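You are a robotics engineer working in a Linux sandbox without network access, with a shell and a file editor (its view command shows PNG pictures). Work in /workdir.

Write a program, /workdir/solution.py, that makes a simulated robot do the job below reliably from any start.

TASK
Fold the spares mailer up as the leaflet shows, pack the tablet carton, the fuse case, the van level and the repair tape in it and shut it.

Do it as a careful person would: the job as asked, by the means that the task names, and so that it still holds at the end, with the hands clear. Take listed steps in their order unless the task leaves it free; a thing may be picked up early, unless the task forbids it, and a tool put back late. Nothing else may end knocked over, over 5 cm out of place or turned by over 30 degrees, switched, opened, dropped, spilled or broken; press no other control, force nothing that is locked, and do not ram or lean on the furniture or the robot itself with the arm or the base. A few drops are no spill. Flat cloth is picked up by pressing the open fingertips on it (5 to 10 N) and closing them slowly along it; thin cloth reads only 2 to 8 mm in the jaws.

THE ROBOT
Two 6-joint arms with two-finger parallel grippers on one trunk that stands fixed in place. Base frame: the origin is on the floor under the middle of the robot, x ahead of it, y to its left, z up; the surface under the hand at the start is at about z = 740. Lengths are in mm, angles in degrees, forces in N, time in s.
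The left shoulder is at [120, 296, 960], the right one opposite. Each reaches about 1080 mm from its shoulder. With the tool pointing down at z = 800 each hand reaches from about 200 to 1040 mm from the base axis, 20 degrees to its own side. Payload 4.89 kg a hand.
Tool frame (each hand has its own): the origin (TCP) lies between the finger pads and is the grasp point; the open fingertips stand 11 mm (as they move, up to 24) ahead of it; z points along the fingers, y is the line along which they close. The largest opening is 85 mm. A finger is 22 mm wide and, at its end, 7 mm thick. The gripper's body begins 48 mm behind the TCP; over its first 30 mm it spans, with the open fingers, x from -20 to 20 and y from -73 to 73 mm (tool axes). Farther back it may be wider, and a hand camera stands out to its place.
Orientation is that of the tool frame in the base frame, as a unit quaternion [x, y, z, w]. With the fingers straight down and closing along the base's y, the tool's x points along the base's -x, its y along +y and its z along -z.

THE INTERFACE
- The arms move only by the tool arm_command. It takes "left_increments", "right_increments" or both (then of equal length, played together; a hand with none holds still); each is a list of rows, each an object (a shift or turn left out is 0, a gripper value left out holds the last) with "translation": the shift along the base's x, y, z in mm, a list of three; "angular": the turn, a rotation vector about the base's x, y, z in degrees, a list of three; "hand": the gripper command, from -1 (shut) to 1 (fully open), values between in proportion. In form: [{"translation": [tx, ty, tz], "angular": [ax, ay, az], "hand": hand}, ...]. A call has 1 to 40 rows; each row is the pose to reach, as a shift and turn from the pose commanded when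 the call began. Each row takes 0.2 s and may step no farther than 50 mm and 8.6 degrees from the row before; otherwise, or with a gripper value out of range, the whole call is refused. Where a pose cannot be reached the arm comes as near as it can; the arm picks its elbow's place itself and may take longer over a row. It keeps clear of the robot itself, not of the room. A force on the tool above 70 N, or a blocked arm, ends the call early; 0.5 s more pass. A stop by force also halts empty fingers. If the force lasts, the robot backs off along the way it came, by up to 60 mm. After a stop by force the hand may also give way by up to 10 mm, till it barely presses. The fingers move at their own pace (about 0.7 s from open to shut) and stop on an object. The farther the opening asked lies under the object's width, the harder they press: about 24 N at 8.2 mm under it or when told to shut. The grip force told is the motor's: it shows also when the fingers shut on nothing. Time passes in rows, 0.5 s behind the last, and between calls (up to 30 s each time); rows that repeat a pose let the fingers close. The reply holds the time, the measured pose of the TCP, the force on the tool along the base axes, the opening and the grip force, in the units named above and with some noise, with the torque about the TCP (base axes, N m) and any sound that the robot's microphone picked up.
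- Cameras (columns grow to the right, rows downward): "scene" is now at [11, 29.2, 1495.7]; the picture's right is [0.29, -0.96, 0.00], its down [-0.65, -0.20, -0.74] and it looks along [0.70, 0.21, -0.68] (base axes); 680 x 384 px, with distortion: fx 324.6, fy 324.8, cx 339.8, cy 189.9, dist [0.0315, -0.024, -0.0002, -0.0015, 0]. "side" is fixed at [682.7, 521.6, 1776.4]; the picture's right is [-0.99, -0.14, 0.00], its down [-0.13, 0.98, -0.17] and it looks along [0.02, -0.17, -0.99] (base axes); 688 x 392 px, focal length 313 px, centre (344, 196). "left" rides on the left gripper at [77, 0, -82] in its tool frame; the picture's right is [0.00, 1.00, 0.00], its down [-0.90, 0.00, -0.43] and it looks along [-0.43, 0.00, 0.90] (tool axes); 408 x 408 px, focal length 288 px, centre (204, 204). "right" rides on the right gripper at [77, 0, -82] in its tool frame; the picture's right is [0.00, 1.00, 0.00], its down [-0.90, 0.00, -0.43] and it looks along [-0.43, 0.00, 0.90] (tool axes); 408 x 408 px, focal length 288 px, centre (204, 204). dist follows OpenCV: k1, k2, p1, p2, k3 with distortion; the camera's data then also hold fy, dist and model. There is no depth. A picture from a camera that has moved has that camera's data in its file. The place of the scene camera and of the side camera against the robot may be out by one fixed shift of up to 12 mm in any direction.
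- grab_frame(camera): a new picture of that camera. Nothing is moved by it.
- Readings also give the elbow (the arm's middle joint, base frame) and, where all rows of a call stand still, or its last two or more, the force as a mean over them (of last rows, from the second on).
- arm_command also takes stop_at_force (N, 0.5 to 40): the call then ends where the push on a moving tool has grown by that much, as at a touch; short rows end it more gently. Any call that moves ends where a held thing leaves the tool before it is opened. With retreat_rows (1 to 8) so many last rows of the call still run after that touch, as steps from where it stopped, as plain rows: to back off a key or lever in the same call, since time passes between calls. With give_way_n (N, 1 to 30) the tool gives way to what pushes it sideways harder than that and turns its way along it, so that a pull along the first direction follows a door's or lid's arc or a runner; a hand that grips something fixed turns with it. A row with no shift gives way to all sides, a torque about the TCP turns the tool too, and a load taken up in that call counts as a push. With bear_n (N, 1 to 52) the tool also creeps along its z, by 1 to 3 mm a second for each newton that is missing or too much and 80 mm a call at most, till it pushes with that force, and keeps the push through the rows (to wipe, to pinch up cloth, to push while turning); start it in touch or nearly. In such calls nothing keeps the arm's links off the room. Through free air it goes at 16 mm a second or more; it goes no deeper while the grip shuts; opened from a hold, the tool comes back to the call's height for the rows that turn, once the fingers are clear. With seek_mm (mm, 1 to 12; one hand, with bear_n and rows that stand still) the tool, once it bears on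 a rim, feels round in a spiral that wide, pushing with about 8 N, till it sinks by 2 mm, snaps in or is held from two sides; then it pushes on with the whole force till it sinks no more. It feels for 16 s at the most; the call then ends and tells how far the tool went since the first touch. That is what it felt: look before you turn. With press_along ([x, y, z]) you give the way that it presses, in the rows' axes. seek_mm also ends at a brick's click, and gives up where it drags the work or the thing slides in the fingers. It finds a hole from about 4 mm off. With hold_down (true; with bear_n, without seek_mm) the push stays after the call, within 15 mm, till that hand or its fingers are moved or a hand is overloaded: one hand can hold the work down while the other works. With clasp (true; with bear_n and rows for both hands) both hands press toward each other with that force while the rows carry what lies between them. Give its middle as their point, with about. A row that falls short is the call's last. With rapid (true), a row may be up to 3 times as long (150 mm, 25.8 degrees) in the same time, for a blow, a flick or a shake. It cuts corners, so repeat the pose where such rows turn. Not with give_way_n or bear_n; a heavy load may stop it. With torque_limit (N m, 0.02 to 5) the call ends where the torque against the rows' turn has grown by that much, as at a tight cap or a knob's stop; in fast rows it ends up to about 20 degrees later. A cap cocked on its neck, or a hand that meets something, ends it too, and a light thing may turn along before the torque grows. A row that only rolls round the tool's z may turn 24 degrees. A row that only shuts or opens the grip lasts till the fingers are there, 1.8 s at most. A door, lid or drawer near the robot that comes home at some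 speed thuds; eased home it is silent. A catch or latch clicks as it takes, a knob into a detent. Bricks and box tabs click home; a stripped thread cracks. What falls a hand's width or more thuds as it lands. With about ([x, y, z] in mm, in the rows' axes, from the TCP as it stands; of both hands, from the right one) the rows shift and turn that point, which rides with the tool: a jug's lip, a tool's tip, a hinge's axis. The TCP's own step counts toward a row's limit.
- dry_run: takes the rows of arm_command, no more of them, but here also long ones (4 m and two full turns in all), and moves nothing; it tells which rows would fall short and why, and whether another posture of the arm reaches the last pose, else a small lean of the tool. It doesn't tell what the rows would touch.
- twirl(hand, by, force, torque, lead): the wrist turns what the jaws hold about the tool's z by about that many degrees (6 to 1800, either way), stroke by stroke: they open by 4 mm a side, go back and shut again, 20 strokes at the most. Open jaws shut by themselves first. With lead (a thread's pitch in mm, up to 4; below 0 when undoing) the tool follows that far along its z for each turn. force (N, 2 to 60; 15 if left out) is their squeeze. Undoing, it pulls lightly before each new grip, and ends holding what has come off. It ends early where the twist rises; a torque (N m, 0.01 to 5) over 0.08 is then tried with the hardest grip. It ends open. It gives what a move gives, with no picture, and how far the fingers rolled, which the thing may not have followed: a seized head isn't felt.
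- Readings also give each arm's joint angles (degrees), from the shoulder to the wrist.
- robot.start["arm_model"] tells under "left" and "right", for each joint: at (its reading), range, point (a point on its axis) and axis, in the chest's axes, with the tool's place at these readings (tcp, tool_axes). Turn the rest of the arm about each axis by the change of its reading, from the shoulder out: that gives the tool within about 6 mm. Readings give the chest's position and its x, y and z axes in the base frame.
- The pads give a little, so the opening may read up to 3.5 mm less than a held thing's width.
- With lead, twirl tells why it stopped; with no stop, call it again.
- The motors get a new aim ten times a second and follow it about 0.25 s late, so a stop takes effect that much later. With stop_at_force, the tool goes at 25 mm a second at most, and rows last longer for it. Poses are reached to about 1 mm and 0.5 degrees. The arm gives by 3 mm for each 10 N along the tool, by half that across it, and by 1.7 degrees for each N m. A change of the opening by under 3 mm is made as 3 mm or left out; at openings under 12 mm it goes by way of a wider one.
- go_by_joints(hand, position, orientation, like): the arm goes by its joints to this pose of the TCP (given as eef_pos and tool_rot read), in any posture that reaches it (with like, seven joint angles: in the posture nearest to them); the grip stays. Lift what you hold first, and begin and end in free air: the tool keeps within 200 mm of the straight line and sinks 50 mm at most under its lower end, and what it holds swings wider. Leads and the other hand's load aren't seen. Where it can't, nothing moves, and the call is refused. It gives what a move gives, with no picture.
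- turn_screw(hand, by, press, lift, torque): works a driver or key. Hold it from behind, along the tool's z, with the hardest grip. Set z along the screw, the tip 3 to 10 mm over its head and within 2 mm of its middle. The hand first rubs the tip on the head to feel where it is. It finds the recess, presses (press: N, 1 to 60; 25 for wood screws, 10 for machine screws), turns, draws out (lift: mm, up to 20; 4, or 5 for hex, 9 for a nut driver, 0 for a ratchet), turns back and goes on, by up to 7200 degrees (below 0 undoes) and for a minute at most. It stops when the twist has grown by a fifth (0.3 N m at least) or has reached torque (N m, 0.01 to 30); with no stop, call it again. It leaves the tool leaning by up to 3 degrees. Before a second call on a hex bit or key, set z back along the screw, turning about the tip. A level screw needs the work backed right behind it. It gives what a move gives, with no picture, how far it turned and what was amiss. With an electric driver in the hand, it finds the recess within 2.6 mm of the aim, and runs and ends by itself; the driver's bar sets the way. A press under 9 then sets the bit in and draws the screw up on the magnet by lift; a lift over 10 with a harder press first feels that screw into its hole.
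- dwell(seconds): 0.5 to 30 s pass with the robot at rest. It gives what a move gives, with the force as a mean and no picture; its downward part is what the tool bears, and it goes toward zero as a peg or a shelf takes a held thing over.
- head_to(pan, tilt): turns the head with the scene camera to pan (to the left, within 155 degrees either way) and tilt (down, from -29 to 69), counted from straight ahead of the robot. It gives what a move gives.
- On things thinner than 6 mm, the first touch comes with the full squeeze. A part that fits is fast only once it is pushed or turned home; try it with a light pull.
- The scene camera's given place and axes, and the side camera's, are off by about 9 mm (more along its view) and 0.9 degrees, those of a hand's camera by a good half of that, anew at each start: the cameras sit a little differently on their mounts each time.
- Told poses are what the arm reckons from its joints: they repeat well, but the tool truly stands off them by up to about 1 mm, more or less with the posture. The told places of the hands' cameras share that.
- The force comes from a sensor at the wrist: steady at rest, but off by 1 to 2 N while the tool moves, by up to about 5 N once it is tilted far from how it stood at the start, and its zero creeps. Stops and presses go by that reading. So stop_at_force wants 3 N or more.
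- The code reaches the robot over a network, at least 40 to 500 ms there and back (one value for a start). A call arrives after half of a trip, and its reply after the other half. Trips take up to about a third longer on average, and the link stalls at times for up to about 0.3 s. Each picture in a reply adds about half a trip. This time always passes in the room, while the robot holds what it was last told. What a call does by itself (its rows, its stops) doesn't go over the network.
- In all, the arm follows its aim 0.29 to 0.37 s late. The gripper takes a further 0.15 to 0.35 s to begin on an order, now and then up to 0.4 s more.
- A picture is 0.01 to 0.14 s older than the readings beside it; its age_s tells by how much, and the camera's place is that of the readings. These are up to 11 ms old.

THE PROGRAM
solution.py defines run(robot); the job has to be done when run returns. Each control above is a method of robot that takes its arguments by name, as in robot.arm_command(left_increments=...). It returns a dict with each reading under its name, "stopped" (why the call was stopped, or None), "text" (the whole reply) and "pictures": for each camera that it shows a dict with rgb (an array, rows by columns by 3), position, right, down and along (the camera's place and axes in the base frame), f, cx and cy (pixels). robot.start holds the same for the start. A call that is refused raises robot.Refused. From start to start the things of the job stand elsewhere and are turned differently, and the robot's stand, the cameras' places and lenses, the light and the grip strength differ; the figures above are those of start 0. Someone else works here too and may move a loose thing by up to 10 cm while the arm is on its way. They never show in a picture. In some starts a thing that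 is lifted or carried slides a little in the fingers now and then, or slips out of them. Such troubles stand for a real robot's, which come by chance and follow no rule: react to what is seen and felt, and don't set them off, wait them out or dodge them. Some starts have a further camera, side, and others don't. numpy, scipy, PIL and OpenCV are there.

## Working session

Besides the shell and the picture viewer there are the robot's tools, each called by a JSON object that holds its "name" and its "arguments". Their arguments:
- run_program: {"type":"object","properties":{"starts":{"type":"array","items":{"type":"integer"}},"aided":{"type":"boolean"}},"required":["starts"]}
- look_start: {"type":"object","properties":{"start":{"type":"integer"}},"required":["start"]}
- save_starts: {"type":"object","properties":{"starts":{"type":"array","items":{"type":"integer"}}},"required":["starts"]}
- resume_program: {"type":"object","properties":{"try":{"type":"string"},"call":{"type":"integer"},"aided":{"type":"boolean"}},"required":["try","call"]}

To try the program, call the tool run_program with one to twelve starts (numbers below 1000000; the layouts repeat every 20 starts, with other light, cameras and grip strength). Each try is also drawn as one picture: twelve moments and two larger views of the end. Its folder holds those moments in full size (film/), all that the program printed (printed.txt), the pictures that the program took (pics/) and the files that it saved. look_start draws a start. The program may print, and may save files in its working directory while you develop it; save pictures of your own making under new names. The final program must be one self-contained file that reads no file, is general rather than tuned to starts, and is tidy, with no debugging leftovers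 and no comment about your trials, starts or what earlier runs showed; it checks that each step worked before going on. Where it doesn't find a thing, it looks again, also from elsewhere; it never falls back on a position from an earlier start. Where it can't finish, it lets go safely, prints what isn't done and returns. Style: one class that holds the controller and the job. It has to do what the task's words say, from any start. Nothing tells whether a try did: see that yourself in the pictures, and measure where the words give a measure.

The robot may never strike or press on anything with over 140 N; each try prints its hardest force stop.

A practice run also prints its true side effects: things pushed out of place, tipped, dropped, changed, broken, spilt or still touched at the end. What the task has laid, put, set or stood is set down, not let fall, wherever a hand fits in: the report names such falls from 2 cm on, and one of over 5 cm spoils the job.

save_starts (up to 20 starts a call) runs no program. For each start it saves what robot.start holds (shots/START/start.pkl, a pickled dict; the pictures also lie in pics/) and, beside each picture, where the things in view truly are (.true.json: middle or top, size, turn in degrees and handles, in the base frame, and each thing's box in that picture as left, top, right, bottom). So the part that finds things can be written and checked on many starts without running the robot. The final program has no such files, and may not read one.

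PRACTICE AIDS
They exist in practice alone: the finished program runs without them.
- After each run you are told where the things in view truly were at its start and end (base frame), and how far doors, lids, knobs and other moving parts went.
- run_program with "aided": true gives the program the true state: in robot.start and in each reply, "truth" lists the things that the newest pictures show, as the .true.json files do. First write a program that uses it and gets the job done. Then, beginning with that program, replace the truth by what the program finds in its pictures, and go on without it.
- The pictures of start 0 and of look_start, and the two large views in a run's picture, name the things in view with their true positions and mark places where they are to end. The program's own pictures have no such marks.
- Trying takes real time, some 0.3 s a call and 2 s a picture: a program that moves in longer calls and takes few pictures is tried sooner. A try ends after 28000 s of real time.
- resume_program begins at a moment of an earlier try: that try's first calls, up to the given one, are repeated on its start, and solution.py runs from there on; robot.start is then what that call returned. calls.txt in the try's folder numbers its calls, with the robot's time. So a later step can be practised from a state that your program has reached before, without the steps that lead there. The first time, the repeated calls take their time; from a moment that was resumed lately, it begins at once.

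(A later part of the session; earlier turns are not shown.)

```bash
cd /workdir/src; cat c_see.py
```

```text
    # ------------------------------------------------------------------ seeing the table

    def picture(self, camera):
        shot = self.robot.grab_frame(camera=camera)["pictures"][camera]
        return {**shot, "position": np.array(shot["position"], float)}

    def look(self, hand):
        """A picture from a hand in free air, once it has come to rest."""
        self.go(hand, self.aim[hand])
        self.aim[hand] = Pose(*self.measured(hand), self.aim[hand].gap)
        return remounted(self.picture(hand), self.mount_errors[hand])

    def watch(self, hand, point, height):
        """A picture of a point of the table from above, or aslant if it is far."""
        home = homeward(hand, point)
        for slant in range(0, 56, 4):
            pose = swung(overlook(point, height, home), point, heading(home + 90), slant)
            pose = shifted(pose, UP * max(0, TABLE + height - pose.p[2]))
            if spare_reach(hand, pose) > 15:
                break
        self.travel(hand, pose)
        return self.look(hand)

    def views(self):
        """Pictures of the whole table: from the head, turned several ways, and then from the hands."""
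        for pan, tilt in ((8, 47), (28, 42), (-12, 45)):
            for hand in SIDE:
                self.park(hand)
            self.take_readings(self.robot.head_to(pan=pan, tilt=tilt))
            yield self.picture("scene")
        for side, hand in HAND.items():
            self.park(HAND[-side])
            for ahead, aside in ((0, 200), (250, 250), (300, 0)):
                yield self.watch(hand, self.workplace + vec(ahead, -side * aside, 0), 330)

    def find_table(self, shot):
        """Finds the table's outline and what stands on it."""
        centre = vec(680, 0, TABLE)
        points, colours, seen = plan_view(shot, centre, 850, 4.0)
        colours = cv2.GaussianBlur(colours, (0, 0), 1) + 4
        middle = seen & (np.linalg.norm(points - centre, axis=2) < 200)
        warmth = np.log(colours[..., 0] / colours[..., 2])
        wood = (seen & (points[..., 0] > 100) & (warmth > 0.62 * np.median(warmth[middle]))
                & (colours[..., 0] > 0.3 * np.median(colours[middle, 0])))
        labels, _ = ndimage.label(ndimage.binary_opening(wood, iterations=2))
        if not labels[middle].any():
            raise RuntimeError("no table is to be seen")
        top = ndimage.binary_fill_holes(labels == np.bincount(labels[middle & (labels > 0)]).argmax())
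        hull = cv2.fillPoly(np.zeros(top.shape, "u1"), [cv2.convexHull(np.argwhere(top)[:, ::-1].astype("i4"))], 1)
        rim = (top & ~ndimage.binary_erosion(top) & ndimage.binary_erosion(seen, iterations=3)
               & ~ndimage.binary_erosion(hull, iterations=25))

        def sides(angle):
            found = []
            for outward in (heading(angle + 90), heading(angle + 180), heading(angle - 90)):
                offsets = (points[rim] - centre) @ outward
                votes = ndimage.gaussian_filter1d(np.histogram(offsets, 500, (0, 1000))[0].astype(float), 2)
                found.append((votes.max() ** 2, 2 * votes.argmax() + 1))
            return np.array(found).T

        angle = max(np.arange(-30, 90, 0.5), key=lambda a: sides(a)[0].sum())
        front, end, back = sides(angle)[1]
        self.edge, self.inward, self.depth = heading(angle), heading(angle - 90), front + back
        self.corner = centre - self.inward * front - self.edge * end
        labels, _ = ndimage.label(ndimage.binary_opening((self.inside_table(points) > 25) & seen & ~top, iterations=2))
        standing = points[(labels > 0) & (np.bincount(labels.ravel())[labels] > 900)][::3]
        # The leaflet leans back over the table behind its foot.
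        taken = np.vstack([standing + self.inward * behind for behind in (0, 50, 100, 150, 200)] + [centre * 10])
        self.fixtures = cKDTree(taken[:, :2])

    def refine_edge(self, shot):
        """Puts the table's front edge right by a picture from a hand, which is truer than the head's."""
        points, colours, seen = plan_view(shot, self.origin, 330, 2.0)
        wood, inside = brownish(colours, seen), (points - self.corner) @ self.inward

        def share(middle):
            strip = seen & (abs(inside - middle) < 4)
            return wood[strip].mean() if strip.sum() > 100 else np.nan

        step, offset = max((np.nan_to_num(share(offset + 4) - share(offset - 4)), offset) for offset in range(-50, 51, 2))
        if step > 0.35:
            self.corner = self.corner + self.inward * offset

    def inside_table(self, points):
        """How far points lie inside the table's outline."""
        local = (np.atleast_2d(points)[..., :2] - self.corner[:2]) @ np.array([self.edge[:2], self.inward[:2]]).T
        return np.minimum(local.min(-1), self.depth - local[..., 1])

    def calibrate(self, hand):
        """Finds how a hand's camera sits on its mount, from four views of the table."""
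        centre, shots = self.workplace + vec(60, 0, 0), []
        for swing, back, height in ((-45, 70, 230), (0, -60, 190), (45, 70, 230), (0, 0, 270)):
            azimuth = homeward(hand, centre) + swing
            self.go(hand, overlook(centre + heading(azimuth) * back, height, azimuth))
            shots.append(self.look(hand))
        self.mount_errors[hand] = self.mount_error(shots, centre)
        self.park(hand)

    def mount_error(self, shots, centre):
        """The error of a camera's mount that makes its pictures of the table's grain agree."""
        views = []
        for shot in shots:
            points, colours, seen = plan_view(shot, centre, 330, 1.0)
            usable = brownish(colours, seen) & (self.inside_table(points) > 10) & (self.gaps(points).min(0) > 40)
            grey = np.log(colours.sum(2) + 12)
            detail = cv2.GaussianBlur(grey, (0, 0), 1.2) - cv2.GaussianBlur(grey, (0, 0), 7)
            views.append((np.clip(128 + 900 * detail, 0, 255).astype("u1"), ndimage.binary_erosion(usable, iterations=14)))
        pairs = []
        for (a, (first, here)), (b, (second, there)) in combinations(enumerate(views), 2):
            marks = cv2.goodFeaturesToTrack(first, 150, 0.02, 9, mask=(here & there).astype("u1"), blockSize=9)
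            if marks is None:
                continue
            moved = cv2.calcOpticalFlowPyrLK(first, second, marks, None, winSize=(21, 21), maxLevel=2)[0]
            back = cv2.calcOpticalFlowPyrLK(second, first, moved, None, winSize=(21, 21), maxLevel=2)[0]
            good = np.linalg.norm(back - marks, axis=2)[:, 0] < 0.3
            spots = [points[0, 0] + np.pad(cells[good, 0, ::-1], ((0, 0), (0, 1))) for cells in (marks, moved)]
            pairs.append([(shots[i], np.column_stack(project(shots[i], at)[:2])) for i, at in zip((a, b), spots)])

        def misfits(error):
            spots = [[table_points(remounted(shot, error), pixels) for shot, pixels in pair] for pair in pairs]
            return np.concatenate([(a - b)[:, :2].ravel() for a, b in spots] + [error / (5, 5, 5, 0.6, 0.6, 0.6)])

        error = np.zeros(6)
        for scale in (3.0, 0.5):
            error = optimize.least_squares(misfits, error, loss="cauchy", f_scale=scale).x
        return error

    # ------------------------------------------------------------------ seeing the mailer

    def search_mailer(self, shot, centre, radius, yaws, cell):
        """The likeliest place and heading of the mailer over a wide area, by its level edges."""
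        points, directions, _ = visible_edges(self.angles, (shot["position"] - centre) @ turn(UP, np.mean(yaws)))
        half, layers, places = int(300 / cell), [], []
        for height in (2.0, 60.0):
            chosen = (abs(points[:, 2] - height) < 5) & (abs(directions[:, 2]) < 0.2)
            if chosen.any():
                grid, colours, seen = plan_view(shot, centre, radius + 300, cell, height)
                layers.append((chosen, cv2.GaussianBlur(edge_field(colours, seen), (0, 0), 3.5 / cell)))
        for yaw in yaws:
            rotation, score = turn(UP, yaw), 0
            for chosen, field in layers:
                i, j, _ = np.round(points[chosen] @ rotation.T / cell + half).astype(int).T
                dx, dy, _ = rotation @ directions[chosen].T
                stencil = np.zeros((2 * half + 1, 2 * half + 1, 2), "f4")
                stencil[i, j] = np.column_stack([dx * dx - dy * dy, -2 * dx * dy])
                score = score + cv2.matchTemplate(field, stencil, cv2.TM_CCORR)
            i, j = np.unravel_index(score.argmax(), score.shape)
            places.append((score.max(), vec(*grid[i + half, j + half, :2], TABLE), yaw))
        return max(places, key=lambda place: place[0])[1:]

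    def fit_mailer(self, shot, field, origin, yaw):
        """Improves a guess at the mailer's place.  Returns how well it fits, the place and the heading."""
        edges = visible_edges(self.angles, (shot["position"] - origin) @ turn(UP, yaw))
        change = np.zeros(3)
        for blur, step in ((3.0, 4.0), (1.0, 1.5)):
            soft = cv2.GaussianBlur(field, (0, 0), blur)
            best = optimize.minimize(
                lambda c: -edge_match(shot, soft, edges, origin + vec(c[0], c[1], 0), yaw + c[2] / 2).mean(), change,
                method="Nelder-Mead", options={"initial_simplex": change + step * np.eye(4, 3), "xatol": 0.05})
            change = best.x
        return -best.fun, origin + vec(change[0], change[1], 0), yaw + change[2] / 2

    def track(self, shot):
        """Measures the mailer's place in a picture from a hand.  Tells whether it was found."""
        colours = shot["rgb"].astype("f4")
        field = edge_field(colours, np.ones(colours.shape[:2], bool))
        near = self.fit_mailer(shot, field, self.origin, self.yaw)
        far = self.fit_mailer(shot, field, *self.search_mailer(shot, self.origin, 130, self.yaw + np.arange(-30, 31, 2), 2.5))
        fit, origin, yaw = far if far[0] > 1.15 * near[0] else near
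        if DBG is not None: DBG.append((near, far))
        if fit > 0.1:
            self.origin, self.yaw, self.view = origin, wrap(yaw), (shot, field)
        return fit > 0.1

    def find_blank(self):
        """Measures the blank's place with the left hand; looks all over the table if it is not where it was."""
        def found():
            return any(self.track(self.watch("left", self.world(0, 20, 0), height)) for height in (250, 340))

        if self.origin is not None and found():
            return
        for shot in self.views():
            middle = self.corner + self.edge * 550 + self.inward * 280
            self.origin, self.yaw = self.search_mailer(shot, middle, 380, np.arange(-180, 180, 2.5), 3.0)
            self.park("right")
            if found():
                return
        raise RuntimeError("the blank is not to be seen")

    def locate(self, side, first=None):
        """Measures the mailer's place with the hand of this side, from a second point of view if need be."""
        for pose in (first or self.lookout(side), self.top_view(side), self.lookout(side)):
            self.travel(HAND[side], pose)
            if self.track(self.look(HAND[side])):
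                return
        raise RuntimeError("the mailer is not to be seen")

    def crease_angle(self, name, least, most):
        """The angle of a panel's crease that agrees best with the picture in which the mailer was last found."""
        shot, field = self.view
        soft, eye = cv2.GaussianBlur(field, (0, 0), 1.3), self.local(shot["position"])
        moving = [name]
        for panel, (parent, *_) in PANELS.items():
            moving += [panel] * (parent in moving)

        def fit(angle):
            edges = visible_edges({**self.angles, name: angle}, eye)
            matches = edge_match(shot, soft, edges, self.origin, self.yaw)[np.isin(edges[2], moving)]
            return matches.sum() / np.sqrt(len(matches) + 1)

        return float(max(range(least, most + 1, 2), key=fit))

    # ------------------------------------------------------------------ seeing the things

    def spot_item(self, shot, name, centre, radius, cell, floor=0.0):
        """The place and heading of a thing that is `floor` over the table and near `centre`, or None."""
        length, width, height = ITEMS[name]
        points, colours, seen = plan_view(shot, centre, radius + 60, cell, floor + height / 2)
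        seen &= self.inside_table(points) > -30
        body, key = item_colours(name, colours, seen)
        labels, _ = ndimage.label(ndimage.binary_closing(ndimage.binary_opening(body), iterations=int(np.ceil(2 / cell))))
        eye, found = shot["position"] - UP * (TABLE + floor), []
        for label in np.unique(labels[key & (labels > 0)]):
            blob = labels == label
            if (blob & key).sum() * cell ** 2 < 0.04 * length * width or (ndimage.binary_dilation(blob) & ~seen).any():
                continue
            outline = cv2.convexHull((points[blob] - eye)[:, :2].astype("f4"))[:, 0]
            foot, top = (outline * float((eye[2] - z) / (eye[2] - height / 2)) for z in (0, height))
            area, core = cv2.intersectConvexConvex(foot, top)
            if area < 0.2 * length * width:
                continue
            angle = cv2.minAreaRect(core)[2]
            for yaw in (angle, angle + 90):
                # The far edges are those of the top; the near ones take in a side, too, if it is lit.
                frame = turn(UP, yaw)[:2, :2]
                low, high = (top @ frame).min(0), (top @ frame).max(0)
                excess = high - low - (length, width) + 1
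                flank = np.clip(excess, 0, np.maximum(0, np.maximum(low, -high)) * height / (eye[2] - height))
                misfit = abs(excess - flank).max()
                if misfit < 5 + 5 * cell:
                    found.append((misfit, vec(*(eye[:2] + frame @ (low + high + np.sign(low) * flank) / 2), TABLE), yaw))
        return min(found, key=lambda place: place[0])[1:] if found else None

    def sight(self, name, shot):
        """Measures a thing's place in a picture from a hand.  Tells whether it was found."""
        place = self.spot_item(shot, name, self.items[name][0], 130, 0.8)
        self.items[name] = place or self.items[name]
        return bool(place)

    def search_items(self, names):
        """Looks all over the table for these things."""
        missing = list(names)
        for shot in self.views():
            for name in missing[:]:
                place = self.spot_item(shot, name, self.workplace + vec(220, 120, 0), 600, 2.0)
                if place:
                    self.items[name] = place
                    missing.remove(name)
            if not missing:
                return
        raise RuntimeError(f"the {missing[0]} is not to be seen")

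    def lies_in_mailer(self, name, shot):
        """Whether a thing's colour shows inside the mailer's walls."""
        length, width, height = ITEMS[name]
        points, colours, seen = plan_view(shot, self.origin, 150, 1.0, STOWAGE[name][2] + height)
        inside = (abs(self.local(points)[..., :2]) < (90, 55)).all(2)
        return (item_colours(name, colours, seen)[1] & inside).sum() > 0.04 * length * width

    def gaps(self, points, but=None):
        """For each thing that lies about, how far the points are from it."""
        gaps = [np.full(points.shape[:-1], np.inf)]
        for name, (centre, yaw) in self.items.items():
            if name != but:
                beyond = abs((points - centre) @ turn(UP, yaw))[..., :2] - vec(*ITEMS[name][:2]) / 2
                gaps.append(np.linalg.norm(np.maximum(beyond, 0), axis=-1) + np.minimum(beyond.max(-1), 0))
        return np.array(gaps)

    def clearance(self, points, but=None):
        """The least distance from points to the leaflet and to the things that lie about."""
        points = np.atleast_2d(points)
        return min(self.gaps(points, but).min(), self.fixtures.query(points[:, :2], distance_upper_bound=120)[0].min())

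    def choose_workplace(self):
        """A place that both hands reach, with table under the mailer and room from the leaflet."""
        facing = turn(UP, WORK_YAW)
        borne = np.array([(x, y, 0) for x, y in ((98, -57), (-98, -57), (140, -15), (-140, -15))]) @ facing.T
        swept = np.vstack([BLANK[::4], [(x, y, 0) for x in (250, 320) for y in (-40, 40)]]) @ facing.T

        def cost(place):
            room = self.fixtures.query((place + swept)[:, :2], distance_upper_bound=50)[0].min()
            return (np.linalg.norm((place - vec(520, 0, TABLE)) * (1.5, 1, 1))
                    + 5 * max(0, 40 - self.inside_table(place + borne).min())
                    + 3 * max(0, 620 - self.depth + (place - self.corner) @ self.inward)
                    + 5 * max(0, 50 - room))

        return min((vec(x, y, TABLE) for x in range(440, 601, 10) for y in range(-100, 121, 10)), key=cost)

    def survey(self):
        self.find_table(next(self.views()))
        self.workplace = self.choose_workplace()
        self.search_items(ITEMS)
        for hand in SIDE:
            self.calibrate(hand)
        self.find_blank()
        self.refine_edge(self.view[0])
        for name in ITEMS:
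            self.sight(name, self.view[0])
```

```bash
cd /workdir/src; cat d_items.py dev.py
```

```text
    # ------------------------------------------------------------------ handling the things

    def plan_grasp(self, name, hand, packing=False):
        """The plainest grasp of a thing within the hand's reach, or None.

        For packing, the jaws span the thing's width and the hand leans, so that it will clear the lid.
        """
        centre, yaw = self.items[name]
        length, width, height = ITEMS[name]
        home, is_round = homeward(hand, centre), length == width
        ways = (product((0, 2), (20, 14), (0,)) if packing else product(range(4), (0, 12, 22, 30, 37, 43), (0, 1)))
        grasps = []
        for (quarter, tilt, off_centre), skew in product(ways, (0, -10, 10, -20, 20, -30, 30)):
            along, span = (width, length) if quarter % 2 else (length, width)
            square = (home if is_round else yaw) + 90 * quarter
            gap = span if is_round else (span + 22 * abs(sind(skew))) / cosd(skew)
            if gap > 69 or abs(wrap(square + skew - home)) > 105 or (is_round and off_centre):
                continue
            out = heading(square + skew)
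            rotation = axes(-out * sind(tilt) - UP * cosd(tilt), out)
            tips = centre + heading(square) * off_centre * (along / 2 - 17) + UP * max(height - 12, 4 + 11 * sind(tilt))
            pose = Pose(tips - rotation[:, 2] * finger_length(span), rotation, min(OPEN, gap + 26))
            if min(spare_reach(hand, shifted(pose, UP * rise)) for rise in (0, 40)) > 7:
                fingers = [tips + rotation[:, 1] * way * (pose.gap / 2 + 7) + out * back
                           for way in (-1, 1) for back in (-8, 8, 8 + tilt / 2)]
                crowding = max(0, 16 - self.clearance(fingers, name))
                cost = (abs(tilt - 20 * packing) + (0.1 if is_round else 1.5) * abs(skew)
                        + 6 * off_centre + 30 * (quarter % 2) + 8 * crowding)
                grasps.append(Grasp(cost, pose, span))
        return min(grasps, key=lambda grasp: grasp.cost, default=None)

    def holds(self, hand):
        """Whether the part-shut jaws are kept apart by a thing."""
        return self.opening(hand) > self.aim[hand].gap + 1

    def pick(self, name, hand, packing=False):
        """Looks at a thing, takes it and lifts it off the table.  Returns the grasp."""
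        self.park(HAND[-SIDE[hand]])
        if not any(self.sight(name, self.watch(hand, self.items[name][0], height)) for height in (130, 280)):
            self.search_items([name])
            raise RuntimeError(f"the {name} was not where it had been")
        for _ in range(3):
            planned, grasp = self.items[name][0], self.plan_grasp(name, hand, packing)
            if not grasp:
                raise RuntimeError(f"the {name} is out of reach")
            near = drawn_back(shifted(grasp.pose, UP * 26), 12)
            self.travel(hand, drawn_back(near, 50))
            self.go(hand, near)
            self.sight(name, self.look(hand))
            if np.linalg.norm(self.items[name][0] - planned) < 8:
                break
        pose = shifted(grasp.pose, self.items[name][0] - planned, pace=SLOW)
        if self.go(hand, pose, stop_at_force=8):
            raise RuntimeError(f"a finger met something beside the {name}")
        self.jaws(hand, grasp.span - (7 if name == "repair tape" else 9))
        self.go(hand, shifted(self.aim[hand], UP * 30, pace=SLOW))
        if not self.holds(hand) or self.opening(hand) > grasp.span + 5:
            self.go(hand, shifted(self.aim[hand], -UP * 28, pace=SLOW), stop_at_force=4)
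            raise RuntimeError(f"the {name} was not gripped")
        return grasp._replace(pose=pose)

    def haul(self, hand, goal):
        """Carries a thing to a pose: as low as it is held, but over any card that stands in the way."""
        start = self.aim[hand]
        card = self.world(0, 0, 0) + np.vstack(
            [EDGES[name][0] @ R.T + p for name, (R, p) in folded(self.angles).items()]) @ turn(UP, self.yaw).T
        near = cKDTree(np.linspace(start.p, goal.p, 30)[:, :2]).query(card[:, :2])[0] < 100
        height = max(start.p[2], goal.p[2], card[near, 2].max(initial=0) + 45)
        self.go(hand, *[shifted(pose, UP * (height - pose.p[2]), pace=35.0) for pose in (start, goal)], goal)

    def set_down(self, name, hand, goal, play, *way):
        """Lowers a thing along a way until it rests at `goal`, and lets go of it."""
        if not self.holds(hand):
            raise RuntimeError(f"the {name} slipped out")
        self.go(hand, *way, shifted(goal, UP * 5, pace=SLOW), shifted(goal, -UP * 9, pace=3.0), stop_at_force=4)
        if self.aim[hand].p[2] > goal.p[2] + 12:
            raise RuntimeError(f"something is in the way of the {name}")
        self.jaws(hand, self.opening(hand) + play)
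        self.go(hand, shifted(self.aim[hand], UP * 30, pace=SLOW), drawn_back(shifted(self.aim[hand], UP * 45), 55, pace=FAST))

    def put_back(self, name, hand, grasp):
        """Returns a thing that is still in the hand to where it was taken from."""
        if self.holds(hand):
            home = grasp.pose._replace(gap=None)
            self.go(hand, shifted(self.aim[hand], UP * 20, pace=SLOW))
            self.haul(hand, shifted(home, UP * 30))
            self.set_down(name, hand, home, 20)

    def busy_ground(self):
        """Points of the table that the blank, or a hand at work on it, is going to pass over."""
        lanes = [(side * x, y, 0) for side in HAND for x in (270, 320, 370) for y in (-40, 40)]
        places = self.route(self.workplace, WORK_YAW)[2:]
        return np.vstack([self.workplace + lanes @ turn(UP, WORK_YAW).T] + [blank_at(*place) for place in places])

    def free_spot(self, name, hand):
        """A place in easy reach, out of the way of all else.  Returns how good it is, too."""
        busy = cKDTree(np.vstack([self.busy_ground(), blank_at(self.origin, self.yaw)])[:, :2])
        spots = np.array([(x, y, TABLE) for x in range(340, 900, 20) for y in range(-500, 700, 20)])
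        reach = np.linalg.norm(spots[:, :2] - ARM_AXIS[hand], axis=1)
        merit = (np.minimum(busy.query(spots[:, :2])[0], 90) + 1.5 * np.minimum(self.gaps(spots, name).min(0), 80)
                 - 0.05 * np.linalg.norm(spots - self.workplace, axis=1)
                 - 1000 * ((reach < 430) | (reach > 865) | (self.inside_table(spots) < 60)
                           | ((spots - self.corner) @ self.inward > self.depth - 190)
                           | (self.fixtures.query(spots[:, :2])[0] < 110)
                           | (SIDE[hand] * ((spots - self.workplace) @ heading(WORK_YAW)) < 170)))
        return merit.max(), spots[merit.argmax()]

    def set_aside(self, name):
        """Moves a thing to a free spot, with the hand that does that best."""
        options = [(merit - (grasp.cost if grasp else 500), hand, spot) for hand in SIDE
                   for grasp, (merit, spot) in [(self.plan_grasp(name, hand), self.free_spot(name, hand))]]
        _, hand, spot = max(options, key=lambda option: option[0])
        grasp = self.pick(name, hand)
        centre, yaw = self.items[name]
        swing = homeward(hand, spot) - bearing(grasp.pose.R[:, 0])
        goal = shifted(swung(grasp.pose, centre, UP, swing), spot - centre, gap=None)
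        try:
            self.haul(hand, shifted(goal, UP * 30))
            self.set_down(name, hand, goal, 20)
        except RuntimeError:
            self.put_back(name, hand, grasp)
            raise
        self.items[name] = (spot, yaw + swing)

    def clear_way(self):
        """Sets aside what lies in the blank's way.  Tells whether anything did."""
        crowding = [name for name, gap in zip(self.items, self.gaps(self.busy_ground())[1:]) if gap.min() < 35]
        for name in crowding:
            self.insist(self.set_aside, name)
        return bool(crowding)

    def side_of(self, name):
        return 1 if self.local(self.items[name][0])[0] > 0 else -1

    def handy(self, name):
        """Whether a thing lies beside the mailer, where the hand of that side can take it for packing."""
        centre, hand = self.items[name][0], HAND[self.side_of(name)]
        return (np.linalg.norm(centre[:2] - ARM_AXIS[hand]) < 890 and abs(self.local(centre)[0]) > 150
                and self.plan_grasp(name, hand, packing=True))

    def bring_nearer(self):
        for name in sorted(self.items, key=lambda name: np.linalg.norm(self.items[name][0] - self.workplace)):
            if not self.handy(name):
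                self.insist(self.set_aside, name)

    def stow(self, name):
        """Puts a thing in its place in the mailer."""
        if (abs(self.local(self.items[name][0])[:2]) < (110, 80)).all():
            return
        if not self.handy(name):
            self.set_aside(name)
        side = self.side_of(name)
        hand = HAND[side]
        self.park(HAND[-side])
        self.locate(side)
        grasp = self.pick(name, hand, packing=True)
        centre = self.items[name][0]
        facing = swung(grasp.pose, centre, UP, self.yaw - 90 - bearing(grasp.pose.R[:, 0]), gap=None)
        x, y, _ = self.local(centre)
        try:
            self.haul(hand, shifted(facing, self.world(side * max(245, abs(x)), y, 30) - centre))
            self.haul(hand, shifted(facing, self.world(side * 245, -10, 30) - centre))
            centre = self.hold_of(name, hand, centre - facing.p)
            goal = facing._replace(p=self.world(*STOWAGE[name]) - centre)
            above = shifted(goal, self.along(0, -14, 74 - STOWAGE[name][2]), pace=35.0)
            self.go(hand, shifted(self.aim[hand], UP * 44, pace=BRISK), above, above)
            self.set_down(name, hand, goal, 7, shifted(goal, UP * 25, pace=SLOW))
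        except RuntimeError:
            self.put_back(name, hand, grasp)
            raise
        self.travel(hand, self.top_view(side))
        if not self.lies_in_mailer(name, self.look(hand)):
            raise RuntimeError(f"the {name} does not show in the mailer")

    def hold_of(self, name, hand, expected):
        """Where the middle of a thing's underside is from the TCP, as it may have slid in the fingers."""
        shot = self.look(hand)
        middle = self.aim[hand].p + expected
        place = self.spot_item(shot, name, middle, 60, 0.6, middle[2] - TABLE)
        return expected if place is None else expected + (place[0] - middle) * (1, 1, 0)

    def pack(self):
        for name in ITEMS:
            self.insist(self.stow, name, tries=5)
            del self.items[name]



# ---------------------------------------------------------------- development wrapper
import builtins, json, inspect, time
np.set_printoptions(suppress=True,precision=1)
LOG=[]; MOCK=False; DBG=None
def print(*a):
    LOG.append(' '.join(str(x) for x in a))
    if MOCK: builtins.print(*a)
    else: open('log.txt','w').write('\n'.join(LOG)+'\n')
NAMES={'front wall':'front','back wall':'back','tuck flap':'tuck','left lid wing':'left wing','right lid wing':'right wing'}
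class Spy:
    def __init__(s,robot):
        s._r=robot; s.start=robot.start; s.Refused=robot.Refused; s.tr={}; s.n=0; s.fresh={}; s.take(robot.start)
    def take(s,o):
        if o.get('truth'): s.fresh={}
        for t in o.get('truth',[]) or []:
            n=t['name'].replace('spares mailer ',''); n=NAMES.get(n,n)
            if 'centre' in t and n in list(ITEMS)+['spares mailer'] and n in s.tr and not MOCK:
                d=vec(*t['centre'])-s.tr[n]['centre']
                if n in ITEMS and np.linalg.norm(d)>15 and t['centre'][2]<752 and s.tr[n]['centre'][2]<752: print('   MOVED',s.n,n,d)
            s.tr[n]=t; s.fresh[n]=t
    def __getattr__(s,name):
        f=getattr(s._r,name)
        def call(**kw):
            o=f(**kw); s.take(o); s.n+=1
            if o.get('stopped') and not MOCK and 'as much as' not in o['stopped']: print('   STOP',s.n,o['stopped'][:110],where())
            for l in o.get('text','').split('\n'):
                if any(w in l for w in ('short','sound','click','thud','heard')): print('   TEXT',s.n,l[:200],where())
            return o
        return call
def where(): return '/'.join([f.function for f in inspect.stack() if f.function not in('where','call','move','go','insist','<module>','<genexpr>','<listcomp>','f','run','jaws')][:2])
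def short(n): return ''.join(w[0] for w in n.split()) if ' ' in n else n
class Dev(MailerJob):
    def __init__(s,robot):
        super().__init__(Spy(robot)); s.shots=[]; s.aided=bool(robot.start.get('truth'))
    def picture(s,camera):
        shot=super().picture(camera)
        if not MOCK:
            s.shots.append(dict(n=s.robot.n,camera=camera,truth=dict(s.robot.fresh),alltruth=dict(s.robot.tr),origin=s.origin,yaw=s.yaw,angles=dict(s.angles),items=dict(s.items),mounts=s.mount_errors.copy(),table=[s.corner,s.edge,s.inward,s.depth,s.workplace],readings={k:v for k,v in s.readings.items() if k not in('pictures','truth','arm_model','text')},caller=[f.function for f in inspect.stack()[1:7]]))
            json.dump(s.shots,open('shots.json','w'),default=lambda o:np.asarray(o).tolist())
        return shot
    def tag(s): return f"{s.robot.n} t{s.readings['t']:.0f}"
    def hands(s): return ' | '+' '.join(f"{h[0].upper()} {np.round(s.readings[h+'_wrist_force'])} {s.opening(h)}" for h in('left','right'))
    def state(s):
        m=s.robot.tr.get('spares mailer')
        if not m or s.origin is None: return ''
        return 'off %s %.1f tilt %s '%(s.local(vec(*m['centre']))[:2],wrap(m['yaw']-s.yaw),m['tilt'])+' '.join(f"{short(k)}={t['now']:.0f}" for k,t in s.robot.fresh.items() if 'now' in t and abs(t['now'])>2 and abs(t['now']-s.angles[k])>2.5)
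    def note(s,tag,*cams):
        if s.aided and not MOCK:
            for c in cams: s.picture(c)
        print(s.tag(),tag,s.state() if cams else '',s.hands())
    def track(s,shot):
        global DBG; DBG=[]; o=s.origin; r=super().track(shot); n,f=DBG[0]
        print(s.tag(),'track',s.shots[-1]['camera'][0],r,'%.2f/%.2f'%(n[0],f[0]),'moved %.0f'%np.linalg.norm(s.origin-o),s.state()); return r
    def crease_angle(s,name,*a):
        r=super().crease_angle(name,*a); print('      crease',name,r,'true',s.robot.fresh.get(name,{}).get('now')); return r
    def sight(s,name,shot):
        r=super().sight(name,shot); t=s.robot.tr.get(name)
        print(s.tag(),'sight',short(name),r,*([(s.items[name][0]-t['centre'])[:2],round(wrap(s.items[name][1]-t['yaw'],180))] if t else [s.items[name][0][:2]])); return r
    def hold_of(s,name,hand,e):
        r=super().hold_of(name,hand,e); t=s.robot.tr.get(name)
        print(s.tag(),'hold',short(name),'seen',(r-e)[:2],*(['true',vec(*t['centre'])-UP*ITEMS[name][2]/2-s.aim[hand].p-e] if t else []),s.hands(),s.readings[hand+'_grasp_force']); return r
    def lies_in_mailer(s,name,shot):
        r=super().lies_in_mailer(name,shot); t=s.robot.tr.get(name); print(s.tag(),'in',short(name),r,*([s.local(vec(*t['centre']))] if t else []),s.state()); return r
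    def refine_edge(s,shot):
        c=s.corner; super().refine_edge(shot); print('table',c,bearing(s.edge),s.depth,'edge shift %.0f'%((s.corner-c)@s.inward),'now %.0f'%(s.corner@s.inward),'work',s.workplace,'mounts',s.mount_errors)
def after(name,*cams):
    def f(s,*a,**k):
        try: return getattr(MailerJob,name)(s,*a,**k)
        finally: s.note(name+str([x if isinstance(x,(str,int)) else round(float(x)) for x in a if np.isscalar(x)]),*cams)
    setattr(Dev,name,f)
for n in('twist','slide','pick','set_down','pinch'): after(n)
for n in('fetch_blank','latch_side_wall','wait'): after(n,'scene')
def run(robot):
    j=Dev(robot); j.run(); j.note('end','scene')
```

```bash
cd /workdir/src; cat e_fold.py f_shut.py
```

```text
    # ------------------------------------------------------------------ bringing the blank into reach

    def rub(self, touch, stroke, force):
        """Presses the left fingertips on the blank and moves them; `stroke` gives their last pose from their first."""
        self.travel("left", shifted(touch, UP * 90))
        self.go("left", shifted(touch, UP * 25), shifted(touch, UP * 6, pace=SLOW))
        if not self.go("left", shifted(touch, -UP * 8, pace=3.0), stop_at_force=4):
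            raise RuntimeError("the fingertips did not meet the blank")
        start = self.aim["left"]
        self.go("left", *[start] * 3, *[stroke(start)] * 2, bear_n=force, press_along=[0, 0, -1])
        self.go("left", shifted(self.aim["left"], UP * 20, pace=SLOW))

    def twist(self, angle):
        """Turns the blank on the table, with a fingertip on each end of a back ear's crease."""
        options = []
        for side in HAND:
            pivot = self.world(side * 95, 86, CARD)
            home = homeward("left", pivot)
            azimuth = home + wrap(self.yaw + angle / 2 - home, 180) - angle / 2
            touch = Pose(pivot + UP * finger_length(52), axes(-UP, heading(azimuth)), 52.0)
            origin = pivot + turn(UP, angle) @ (self.origin - pivot)
            merit = (min(30, self.clearance(blank_at(origin, self.yaw + angle)))
                     + 3 * min(0, self.inside_table([origin, pivot]).min() - 60)
                     + 10 * min(0, spare_reach("left", touch) - 10) - 0.02 * np.linalg.norm(origin - self.workplace))
            options.append((merit, touch, origin))
        _, touch, origin = max(options, key=lambda option: option[0])
        self.rub(touch, lambda pose: swung(pose, pose.p, UP, angle / 0.9, pace=8.0), 24)
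        self.origin, self.yaw = origin, self.yaw + angle

    def slide(self, distance):
        """Slides the blank toward the table's edge.  It follows about half of a fingertip's stroke."""
        spot = self.world(*FRONT_GRIP[:2], CARD) + self.inward * (100 if distance > 0 else 50)
        home = heading(homeward("left", spot))
        rotation = axes(-home * sind(30) - UP * cosd(30), home)
        touch = Pose(spot + UP * 5.5 - rotation[:, 2] * finger_length(SHUT), rotation, SHUT)
        self.rub(touch, lambda pose: shifted(pose, -self.inward * distance / 0.54, pace=6.0), 6)
        self.origin = self.origin - self.inward * distance

    def line_up(self):
        """Turns and slides the blank until its front wall stands out over the table's edge, within reach."""
        square = bearing(self.edge) - 180
        least = np.clip(-175 - square, -27, 10)
        for _ in range(10):
            skew = wrap(self.yaw - square)
            overhang = (self.corner - self.world(*FRONT_GRIP)) @ self.inward
            if not least <= skew <= 40:
                self.twist(np.clip(np.clip(skew, least + 10, 28) - skew, -45, 45))
            elif not 0 < overhang < 30:
                self.slide(np.clip(12 - overhang, -40, 80))
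            else:
                return
            self.find_blank()
        raise RuntimeError("the blank would not come to the table's edge")

    def front_pose(self, angle, gap=SHUT, back=0.0, pace=FAST):
        """The pose of the left hand on the front wall, which it takes from its free edge."""
        radial = vec(0, -cosd(angle), sind(angle))
        return self.tip(FRONT_GRIP + radial * (24 + back), -radial, (1, 0, 0), gap, pace)

    def turn_front_wall(self, first, last, step):
        angles = np.linspace(first, last, int(np.ceil(abs(last - first) / step)) + 1)
        self.go("left", self.front_pose(first, pace=SLOW), *map(self.front_pose, angles[1:]))
        self.angles["front"] = last
        self.check_pinch("left", "front wall")

    def route(self, origin, yaw):
        """Places for the blank, held by its front wall, on the clearest of a few ways to a new place."""
        start, end = self.world(*FRONT_GRIP), origin + turn(UP, yaw) @ FRONT_GRIP
        swing, t = wrap(yaw - self.yaw), np.linspace(0, 1, 13)[1:]
        ways = [[(start + (end - start) * a - self.inward * bow * np.sin(np.pi * a) - turn(UP, angle) @ FRONT_GRIP, angle)
                 for a, angle in zip(t ** (1 / lag), self.yaw + swing * t ** lag)]
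                for bow in (0, 25) for lag in (1, 1.4, 0.7, 2, 0.5)]
        return max(ways, key=lambda way: min(40, self.clearance(np.vstack([blank_at(*place) for place in way]))))

    def fetch_blank(self):
        """The left hand folds the front wall up, draws the blank by it to the place of work and creases it."""
        self.park("right")
        self.find_blank()
        if self.angles["front"]:
            self.angles["front"] = self.crease_angle("front", 0, 100)
        if self.angles["front"] < 34:
            self.line_up()
            if self.clear_way():
                self.park("right")
                self.find_blank()
                self.line_up()
            angle, gap = 30.0, OPEN
        else:
            angle, gap = max(60.0, self.angles["front"]), 40.0
        clear = self.front_pose(angle, gap, back=70)
        self.travel("left", clear)
        self.go("left", clear, self.front_pose(angle, gap, pace=15.0))
        self.pinch("left", "front wall")
        self.turn_front_wall(angle, 90.0, 4)
        path = [shifted(self.aim["left"], UP * 12, pace=SLOW)]
        for self.origin, self.yaw in self.route(self.workplace, WORK_YAW):
            path.append(shifted(self.front_pose(90, pace=35.0), UP * 12))
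        self.go("left", *path, path[-1])
        self.check_pinch("left", "front wall")
        # Held far past square for a while, the wall will stay standing.
        self.turn_front_wall(90.0, 141.0, 6)
        self.wait(16)
        self.turn_front_wall(141.0, 90.0, 3)

    # ------------------------------------------------------------------ folding the tray

    def fold_ear(self, side, end):
        """Sweeps a front (`end` -1) or back (+1) ear well past square, so that it stays in."""
        def at(angle):
            reach = np.interp(angle, (40, 100, 150), (35, 31, 35))
            x = 95 + reach * cosd(angle) + 6.5 * sind(angle)
            y = 56.5 - reach * sind(angle) + 12.5 * cosd(angle)
            skew = np.interp(angle, (50, 140), (0, 32)) * (end > 0)
            return self.tip((side * x, end * y, 15), (-side * cosd(skew), sind(skew), -1), (0, -1, 0), pace=BRISK)

        hand, ear = HAND[side], f"{HAND[side]} {'back' if end > 0 else 'front'} ear"
        self.locate(side)
        for _ in range(3):
            if self.angles[ear]:
                self.angles[ear] = max(1.0, self.crease_angle(ear, 0, 110))
                if self.angles[ear] > 60:
                    return
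            start = self.leaning(side, (side * 130, end * 84, 15), 45, pace=BRISK)
            sweep = [at(angle) for angle in np.linspace(0, 162, 19)]
            self.go(hand, self.leaning(side, (side * 175, 0, 110), 40), self.leaning(side, (side * 170, end * 50, 60), 45),
                    shifted(start, self.along(side * 38, 0, 14), pace=FAST), start, *sweep)
            self.wait(4)
            self.go(hand, *sweep[-3:6:-2], self.leaning(side, (side * 165, end * 20, 60), 45), self.lookout(side)._replace(gap=SHUT))
            self.angles[ear] = 84.0
            self.locate(side)
        raise RuntimeError(f"the {ear} will not stay in")

    def pinch_front_wall(self, side, gap, lean, height):
        if not self.pinches(HAND[side]):
            self.locate(side)
            grip = self.leaning(side, (side * 20, -57.5, height), lean, gap, SLOW, x=(side, 0, 0))
            self.go(HAND[side], *[drawn_back(grip, back, pace=FAST) for back in (110, 55, 55)], grip)
            self.pinch(HAND[side], "front wall")
            self.angles["front"] = 90.0

    def back_pose(self, angle, gap=SHUT, back=0.0, pace=BRISK):
        """The pose of the left hand on the end of the back wall, which it takes across the ear."""
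        radial = vec(0, cosd(angle), sind(angle))
        z = vec(sind(70), 0, 0) - radial * cosd(70)
        return self.tip(vec(-76, 56.5, 1.5) + 26 * radial - z * back, z, radial, gap, pace)

    def tipped(self, pose, side, angle, foot=220.0):
        """Where a pose gets to when the mailer is tipped so that this side rises."""
        return swung(pose, self.world(-side * foot, 0, 0), self.along(0, -side, 0), angle)

    def raise_back_wall(self):
        """The right hand tips the blank by its front wall; the left takes the back wall up and keeps hold of it."""
        def lifted(pose, tip, sag):
            return self.tipped(swung(pose, self.world(0, -56.5, 1.5), self.along(-1, 0, 0), sag), -1, tip)

        if not self.pinches("right"):
            self.pinch_front_wall(1, 56.0, 25, 22)
            self.locate(-1)
        level = self.aim["right"]._replace(pace=SLOW)
        beside = lifted(self.back_pose(0, 44.0, back=95, pace=FAST), 15, 4)
        try:
            self.move({"right": [self.tipped(level, -1, 15)],
                       "left": [self.leaning(-1, (-200, 20, 200), 45, x=(0, 1, 1)), shifted(beside, UP * 40), beside]})
            self.check_pinch("right", "front wall")
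            self.go("left", lifted(self.back_pose(0, 44.0), 15, 4))
            self.pinch("left", "back wall")
        except RuntimeError:
            self.back_off("left")
            self.go("right", level)
            raise
        self.angles["back"] = 90.0
        self.go("left", *[lifted(self.back_pose(angle), 15, 4 - angle / 22.5) for angle in np.linspace(4, 90, 22)])
        tips = np.linspace(13.5, 0, 10)
        self.move({"right": [self.tipped(level._replace(pace=FAST), -1, tip) for tip in tips],
                   "left": [lifted(self.back_pose(90), tip, 0) for tip in tips]})
        self.check_pinch("left", "back wall")
        self.let_go(1)
        self.angles["front"] = 86.0

    def retake_back_wall(self):
        """The left hand takes hold again of a back wall that has sprung part of the way down."""
        self.angles["back"] = 56.0
        self.locate(-1)
        angle = self.crease_angle("back", 40, 96)
        beside = self.back_pose(angle, 60.0, back=95, pace=FAST)
        self.go("left", self.leaning(-1, (-230, 0, 160), 45, x=(0, 0, 1)), beside, beside, self.back_pose(angle, 60.0))
        self.pinch("left", "back wall")
        self.go("left", *map(self.back_pose, np.linspace(angle, 90, 10)))
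        self.angles["back"] = 90.0

    def side_wall_path(self, side):
        """Raises a side flap from below and rolls its inner wall over, between the fingers."""
        path = []
        for angle in np.linspace(22, 90, 10):
            clear = np.interp(angle, (20, 45, 90), (21, 15, 9.5))
            x, z = vec(98.2, 1.5) + 102 * vec(cosd(angle), sind(angle)) + clear * vec(sind(angle), -cosd(angle))
            path.append(self.leaning(side, (side * x, 0, z), np.interp(angle, (50, 90), (45, 30)), pace=BRISK))
        for bend in np.linspace(12, 150, 13):
            lean = np.interp(bend, (0, 50, 110, 150), (30, 18, 13, 3))
            finger = (vec(97.2, 59.6) + 6.8 * vec(-sind(bend / 2), cosd(bend / 2))
                      + np.interp(bend, (110, 150), (37, 46)) * vec(-sind(bend), cosd(bend))
                      + np.interp(bend, (0, 40), (10, 4)) * vec(cosd(bend), sind(bend)))
            behind = np.interp(bend, (0, 30, 90, 130, 150), (100, 114, 112, 104, 102))
            gap = np.clip((behind - finger[0]) / cosd(lean) - 3, 0, OPEN)
            x, z = (finger + (gap / 2 + 3) * vec(cosd(lean), -sind(lean))
                    - (finger_length(SHUT) - finger_length(gap)) * vec(sind(lean), cosd(lean)))
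            path.append(self.leaning(side, (side * x, 0, z), lean, gap, SLOW))
        return path

    def wall_pose(self, side, gap, height):
        """The pose of a hand astride a side wall, its outer finger just outside."""
        return self.leaning(side, (side * (100.5 - max(gap, 10) / 2), 0, height), 0, gap, SLOW)

    def latch_side_wall(self, side):
        """Squeezes a side wall's layers together while lifting its tabs, and pushes these into their slots."""
        hand, self.clicks = HAND[side], 0
        for lift in (0, 1.5, 3):
            self.go(hand, *[self.wall_pose(side, gap, height + lift * (gap < 26))
                            for gap, height in ((26, 22), (19, 23.5), (13, 24.5), (SHUT, 25)) for _ in range(3)])
            if self.opening(hand) < 7.5:
                break
            if self.opening(hand) < 10.8:
                self.go(hand, *[self.wall_pose(side, SHUT, height) for height in (21, 17, 13, 10, 10, 10, 18, 18)])
            if self.clicks >= 2:
                self.angles.update({f"{hand} {part}": angle for part, angle in (
                    ("outer wall", 90.0), ("wall top", 81.0), ("inner wall", 99.0), ("front ear", 90.0), ("back ear", 90.0))})
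                return
        raise RuntimeError(f"the {hand} wall did not latch")

    def roll_side_wall(self, side):
        """The other hand, which grips a wall, tips the mailer so that this one gets under the flap."""
        hand, other = HAND[side], HAND[-side]
        self.check_pinch(other, "mailer")
        level = self.aim[other]._replace(pace=SLOW)
        tipped = self.tipped(level, side, 6.5) if side > 0 else self.tipped(level, side, 8.3, foot=99.0)
        beside = self.leaning(side, (side * 245, 0, 11), 45, pace=SLOW)
        try:
            self.move({other: [tipped], hand: [shifted(beside, UP * rise, pace=FAST) for rise in (110, 25)] + [beside] * 2})
            self.go(hand, *[self.leaning(side, (side * x, 0, z), 45, pace=SLOW) for x, z in ((205, 11), (202, 18))])
        finally:
            self.go(other, shifted(level, -UP * 1.5))
        self.go(hand, *self.side_wall_path(side))
        self.latch_side_wall(side)

    def fold_front(self):
        self.fetch_blank()
        self.fold_ear(1, -1)
        self.let_go(-1)
        self.angles["front"] = 86.0

    def fold_left_ear(self):
        self.pinch_front_wall(1, 56.0, 25, 22)
        self.fold_ear(-1, -1)

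    def fold_right_side(self):
        if self.angles["back"]:
            self.retake_back_wall()
        else:
            self.raise_back_wall()
        self.fold_ear(1, 1)
        self.roll_side_wall(1)
        self.let_go(-1)

    def fold_left_side(self):
        if not self.pinches("right"):
            self.locate(1)
            self.go("right", self.wall_pose(1, 30.0, 90)._replace(pace=FAST), self.wall_pose(1, 30.0, 20), self.wall_pose(1, SHUT, 20))
            self.pinch("right", "right wall")
        self.fold_ear(-1, 1)
        self.roll_side_wall(-1)
        self.let_go(1)
        self.let_go(-1)
        self.angles["front"] = 90.0

    def fold(self):
        self.insist(self.fold_front, tries=4)
        self.bring_nearer()
        for step in (self.fold_left_ear, self.fold_right_side, self.fold_left_side):
            self.insist(step)

    # ------------------------------------------------------------------ shutting

    def crease_flap(self, hand, crease, flat, lean_to, tilt, deepest):
        """Folds a flap of the upright lid forward, and past 110 degrees squeezes it toward the lid.

        `flat` is the way the flap points at first; the hand leans by `tilt` toward `lean_to`.
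        """
        flat, lean_to, forward = vec(*flat), vec(*lean_to), vec(0, -1, 0)
        z = -flat * cosd(tilt) - lean_to * sind(tilt)
        x = lean_to * cosd(tilt) - flat * sind(tilt)

        def at(angle, pace):
            clear = 1.5 + max(13.5 * cosd(angle) - 7 * sind(angle), 6.3 * cosd(angle), 0)
            ahead, out = 30 * sind(angle) - clear * cosd(angle), 30 * cosd(angle) + clear * sind(angle)
            gap = max(ahead + np.interp(angle, (110, 145), (17, 1.5)), 14 if angle < 90 else 0)
            tips = vec(*crease) + flat * out + forward * (ahead - gap / 2) - x * 11 * (tilt > 0)
            return self.open_tips(tips, z, x, gap, pace)

        start = at(-30, BRISK)
        self.go(hand, *[drawn_back(start, 70, pace=FAST)] * 3, start,
                *[at(angle, SLOW) for angle in np.linspace(-30, deepest, int(deepest / 9.5) + 4)])
        self.wait(4)
        back = [at(angle, BRISK) for angle in np.arange(deepest - 18, deepest / 2, -18)]
        self.go(hand, *back, drawn_back(back[-1], 60, pace=BRISK))

    def fold_tuck_flap(self):
        """The left hand holds the lid by its edge while the right one creases the tuck flap."""
        def at(back, pace=FAST):
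            return drawn_back(self.tip((-77, LID_PLANE, 106), (cosd(25), 0, -sind(25)), UP, 60.0, pace), back)

        self.locate(-1)
        self.go("left", self.leaning(-1, (-200, 0, 210), 45, 60.0), at(100), at(100), at(0, BRISK))
        self.pinch("left", "lid")
        self.locate(1)
        self.go("right", self.leaning(1, (60, -20, 270), 0, x=(1, -1, 0)))
        self.crease_flap("right", (-35, LID_PLANE, 169.2), UP, (1, 0, 0), 0, 112)
        self.angles["tuck"] = 62.0
        self.go("right", shifted(self.aim["right"], self.along(60, -90, 0), pace=FAST))
        self.check_pinch("left", "lid")
        self.let_go(-1)

    def fold_wing(self, side):
        """The other hand holds the front wall while this one creases a wing of the lid till it stays square."""
        hand, wing = HAND[side], HAND[side] + " wing"
        self.pinch_front_wall(-side, 30.0, 5, 31)
        self.go(HAND[-side], shifted(self.aim[HAND[-side]], -UP * 4, pace=SLOW))
        self.locate(side)
        for deepest in (160, 164, 168):
            self.go(hand, self.leaning(side, (side * 200, 30, 190), 45, x=(-side, 0, 1)))
            self.crease_flap(hand, (side * 87, LID_PLANE, 106), (side, 0, 0), UP, 45, deepest)
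            self.angles[wing] = 90.0
            self.go(hand, self.lookout(side))
            self.locate(side, self.top_view(side))
            if self.crease_angle(wing, 0, 120) >= 80:
                self.let_go(-side)
                return
        raise RuntimeError(f"the {wing} will not stay in")

    def lid_pose(self, elevation, lean, gap, pace=SLOW):
        """The right hand with one finger on the lid, near its edge, and the other before the tuck flap."""
        outward, normal = vec(0, -cosd(elevation), sind(elevation)), vec(0, sind(elevation), cosd(elevation))
        touch = vec(0, 59, 59.8) + 84 * outward + 1.5 * normal
        middle = touch - gap / 2 * vec(0, cosd(lean), sind(lean))
        return self.open_tips(middle, (0, sind(lean), -cosd(lean)), (1, 0, 0), gap, pace)

    def shut_lid(self):
        """Brings the lid down with the tuck flap held in, so that it passes behind the front wall."""
        self.park("left")
        self.locate(1)
        if self.angles["lid"]:
            self.angles["lid"] = self.crease_angle("lid", 2, 92)
        start = 90 - self.angles["lid"]
        self.go("right", self.leaning(1, (120, 40, 260), 20, x=(1, 0, 0)))
        if start > 25:
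            wide = shifted(self.lid_pose(start + 2, 60 - start, 66.0, BRISK), self.along(0, 10 * sind(start), 10 * cosd(start) - 3))
            self.go("right", *[drawn_back(wide, 70, pace=FAST)] * 3, wide, wide,
                    *[self.lid_pose(e, 62 - e, 34.0) for e in np.linspace(start, 22, 17)],
                    *[self.lid_pose(21, lean, gap) for lean, gap in ((30, 40.0), (20, 50.0), (10, 60.0), (0, 66.0))])
        else:
            self.go("right", *[self.lid_pose(e, 0, 66.0, FAST) for e in (start + 15, start + 15)])
        self.angles.update(lid=90.0, tuck=88.0)
        self.go("right", *[self.lid_pose(e, 0, 66.0, 5.0) for e in (14, 8, 3)])
        self.go("right", shifted(self.aim["right"], -UP * 12, pace=3.0), stop_at_force=15)
        self.wait(3)
        self.go("right", shifted(self.aim["right"], UP * 30, pace=SLOW), self.lookout(1))
        self.wait(3)
        self.locate(1)
        if self.crease_angle("lid", 2, 96) < 82:
            raise RuntimeError("the lid will not stay shut")

    def shut(self):
        self.insist(self.fold_tuck_flap)
        for side in (-1, 1):
            self.insist(self.fold_wing, side, tries=2)
        self.insist(self.shut_lid)

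    # ------------------------------------------------------------------ the job

    def free_hands(self):
        for hand in SIDE:
            self.back_off(hand)

    def insist(self, step, *arguments, tries=3):
        """Runs a step; after a mishap both hands let go and the step begins anew."""
        for _ in range(tries - 1):
            try:
                return step(*arguments)
            except RuntimeError as mishap:
                print(f"Trying again: {mishap}.")
                self.free_hands()
        return step(*arguments)

    def run(self):
        stages = [("finding the things", self.survey), ("folding the mailer", self.fold),
                  ("packing it", self.pack), ("shutting it", self.shut)]
        try:
            while stages:
                stages[0][1]()
                del stages[0]
            print("The mailer is folded, packed and shut.")
        except (RuntimeError, self.robot.Refused) as mishap:
            print(f"Stopped: {mishap}.  Not done: {', '.join(name for name, _ in stages)}.")
        try:
            self.free_hands()
            for hand in SIDE:
                self.park(hand)
        except (RuntimeError, self.robot.Refused) as mishap:
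            print(f"The hands could not be drawn back all the way: {mishap}.")


def run(robot):
    MailerJob(robot).run()
```

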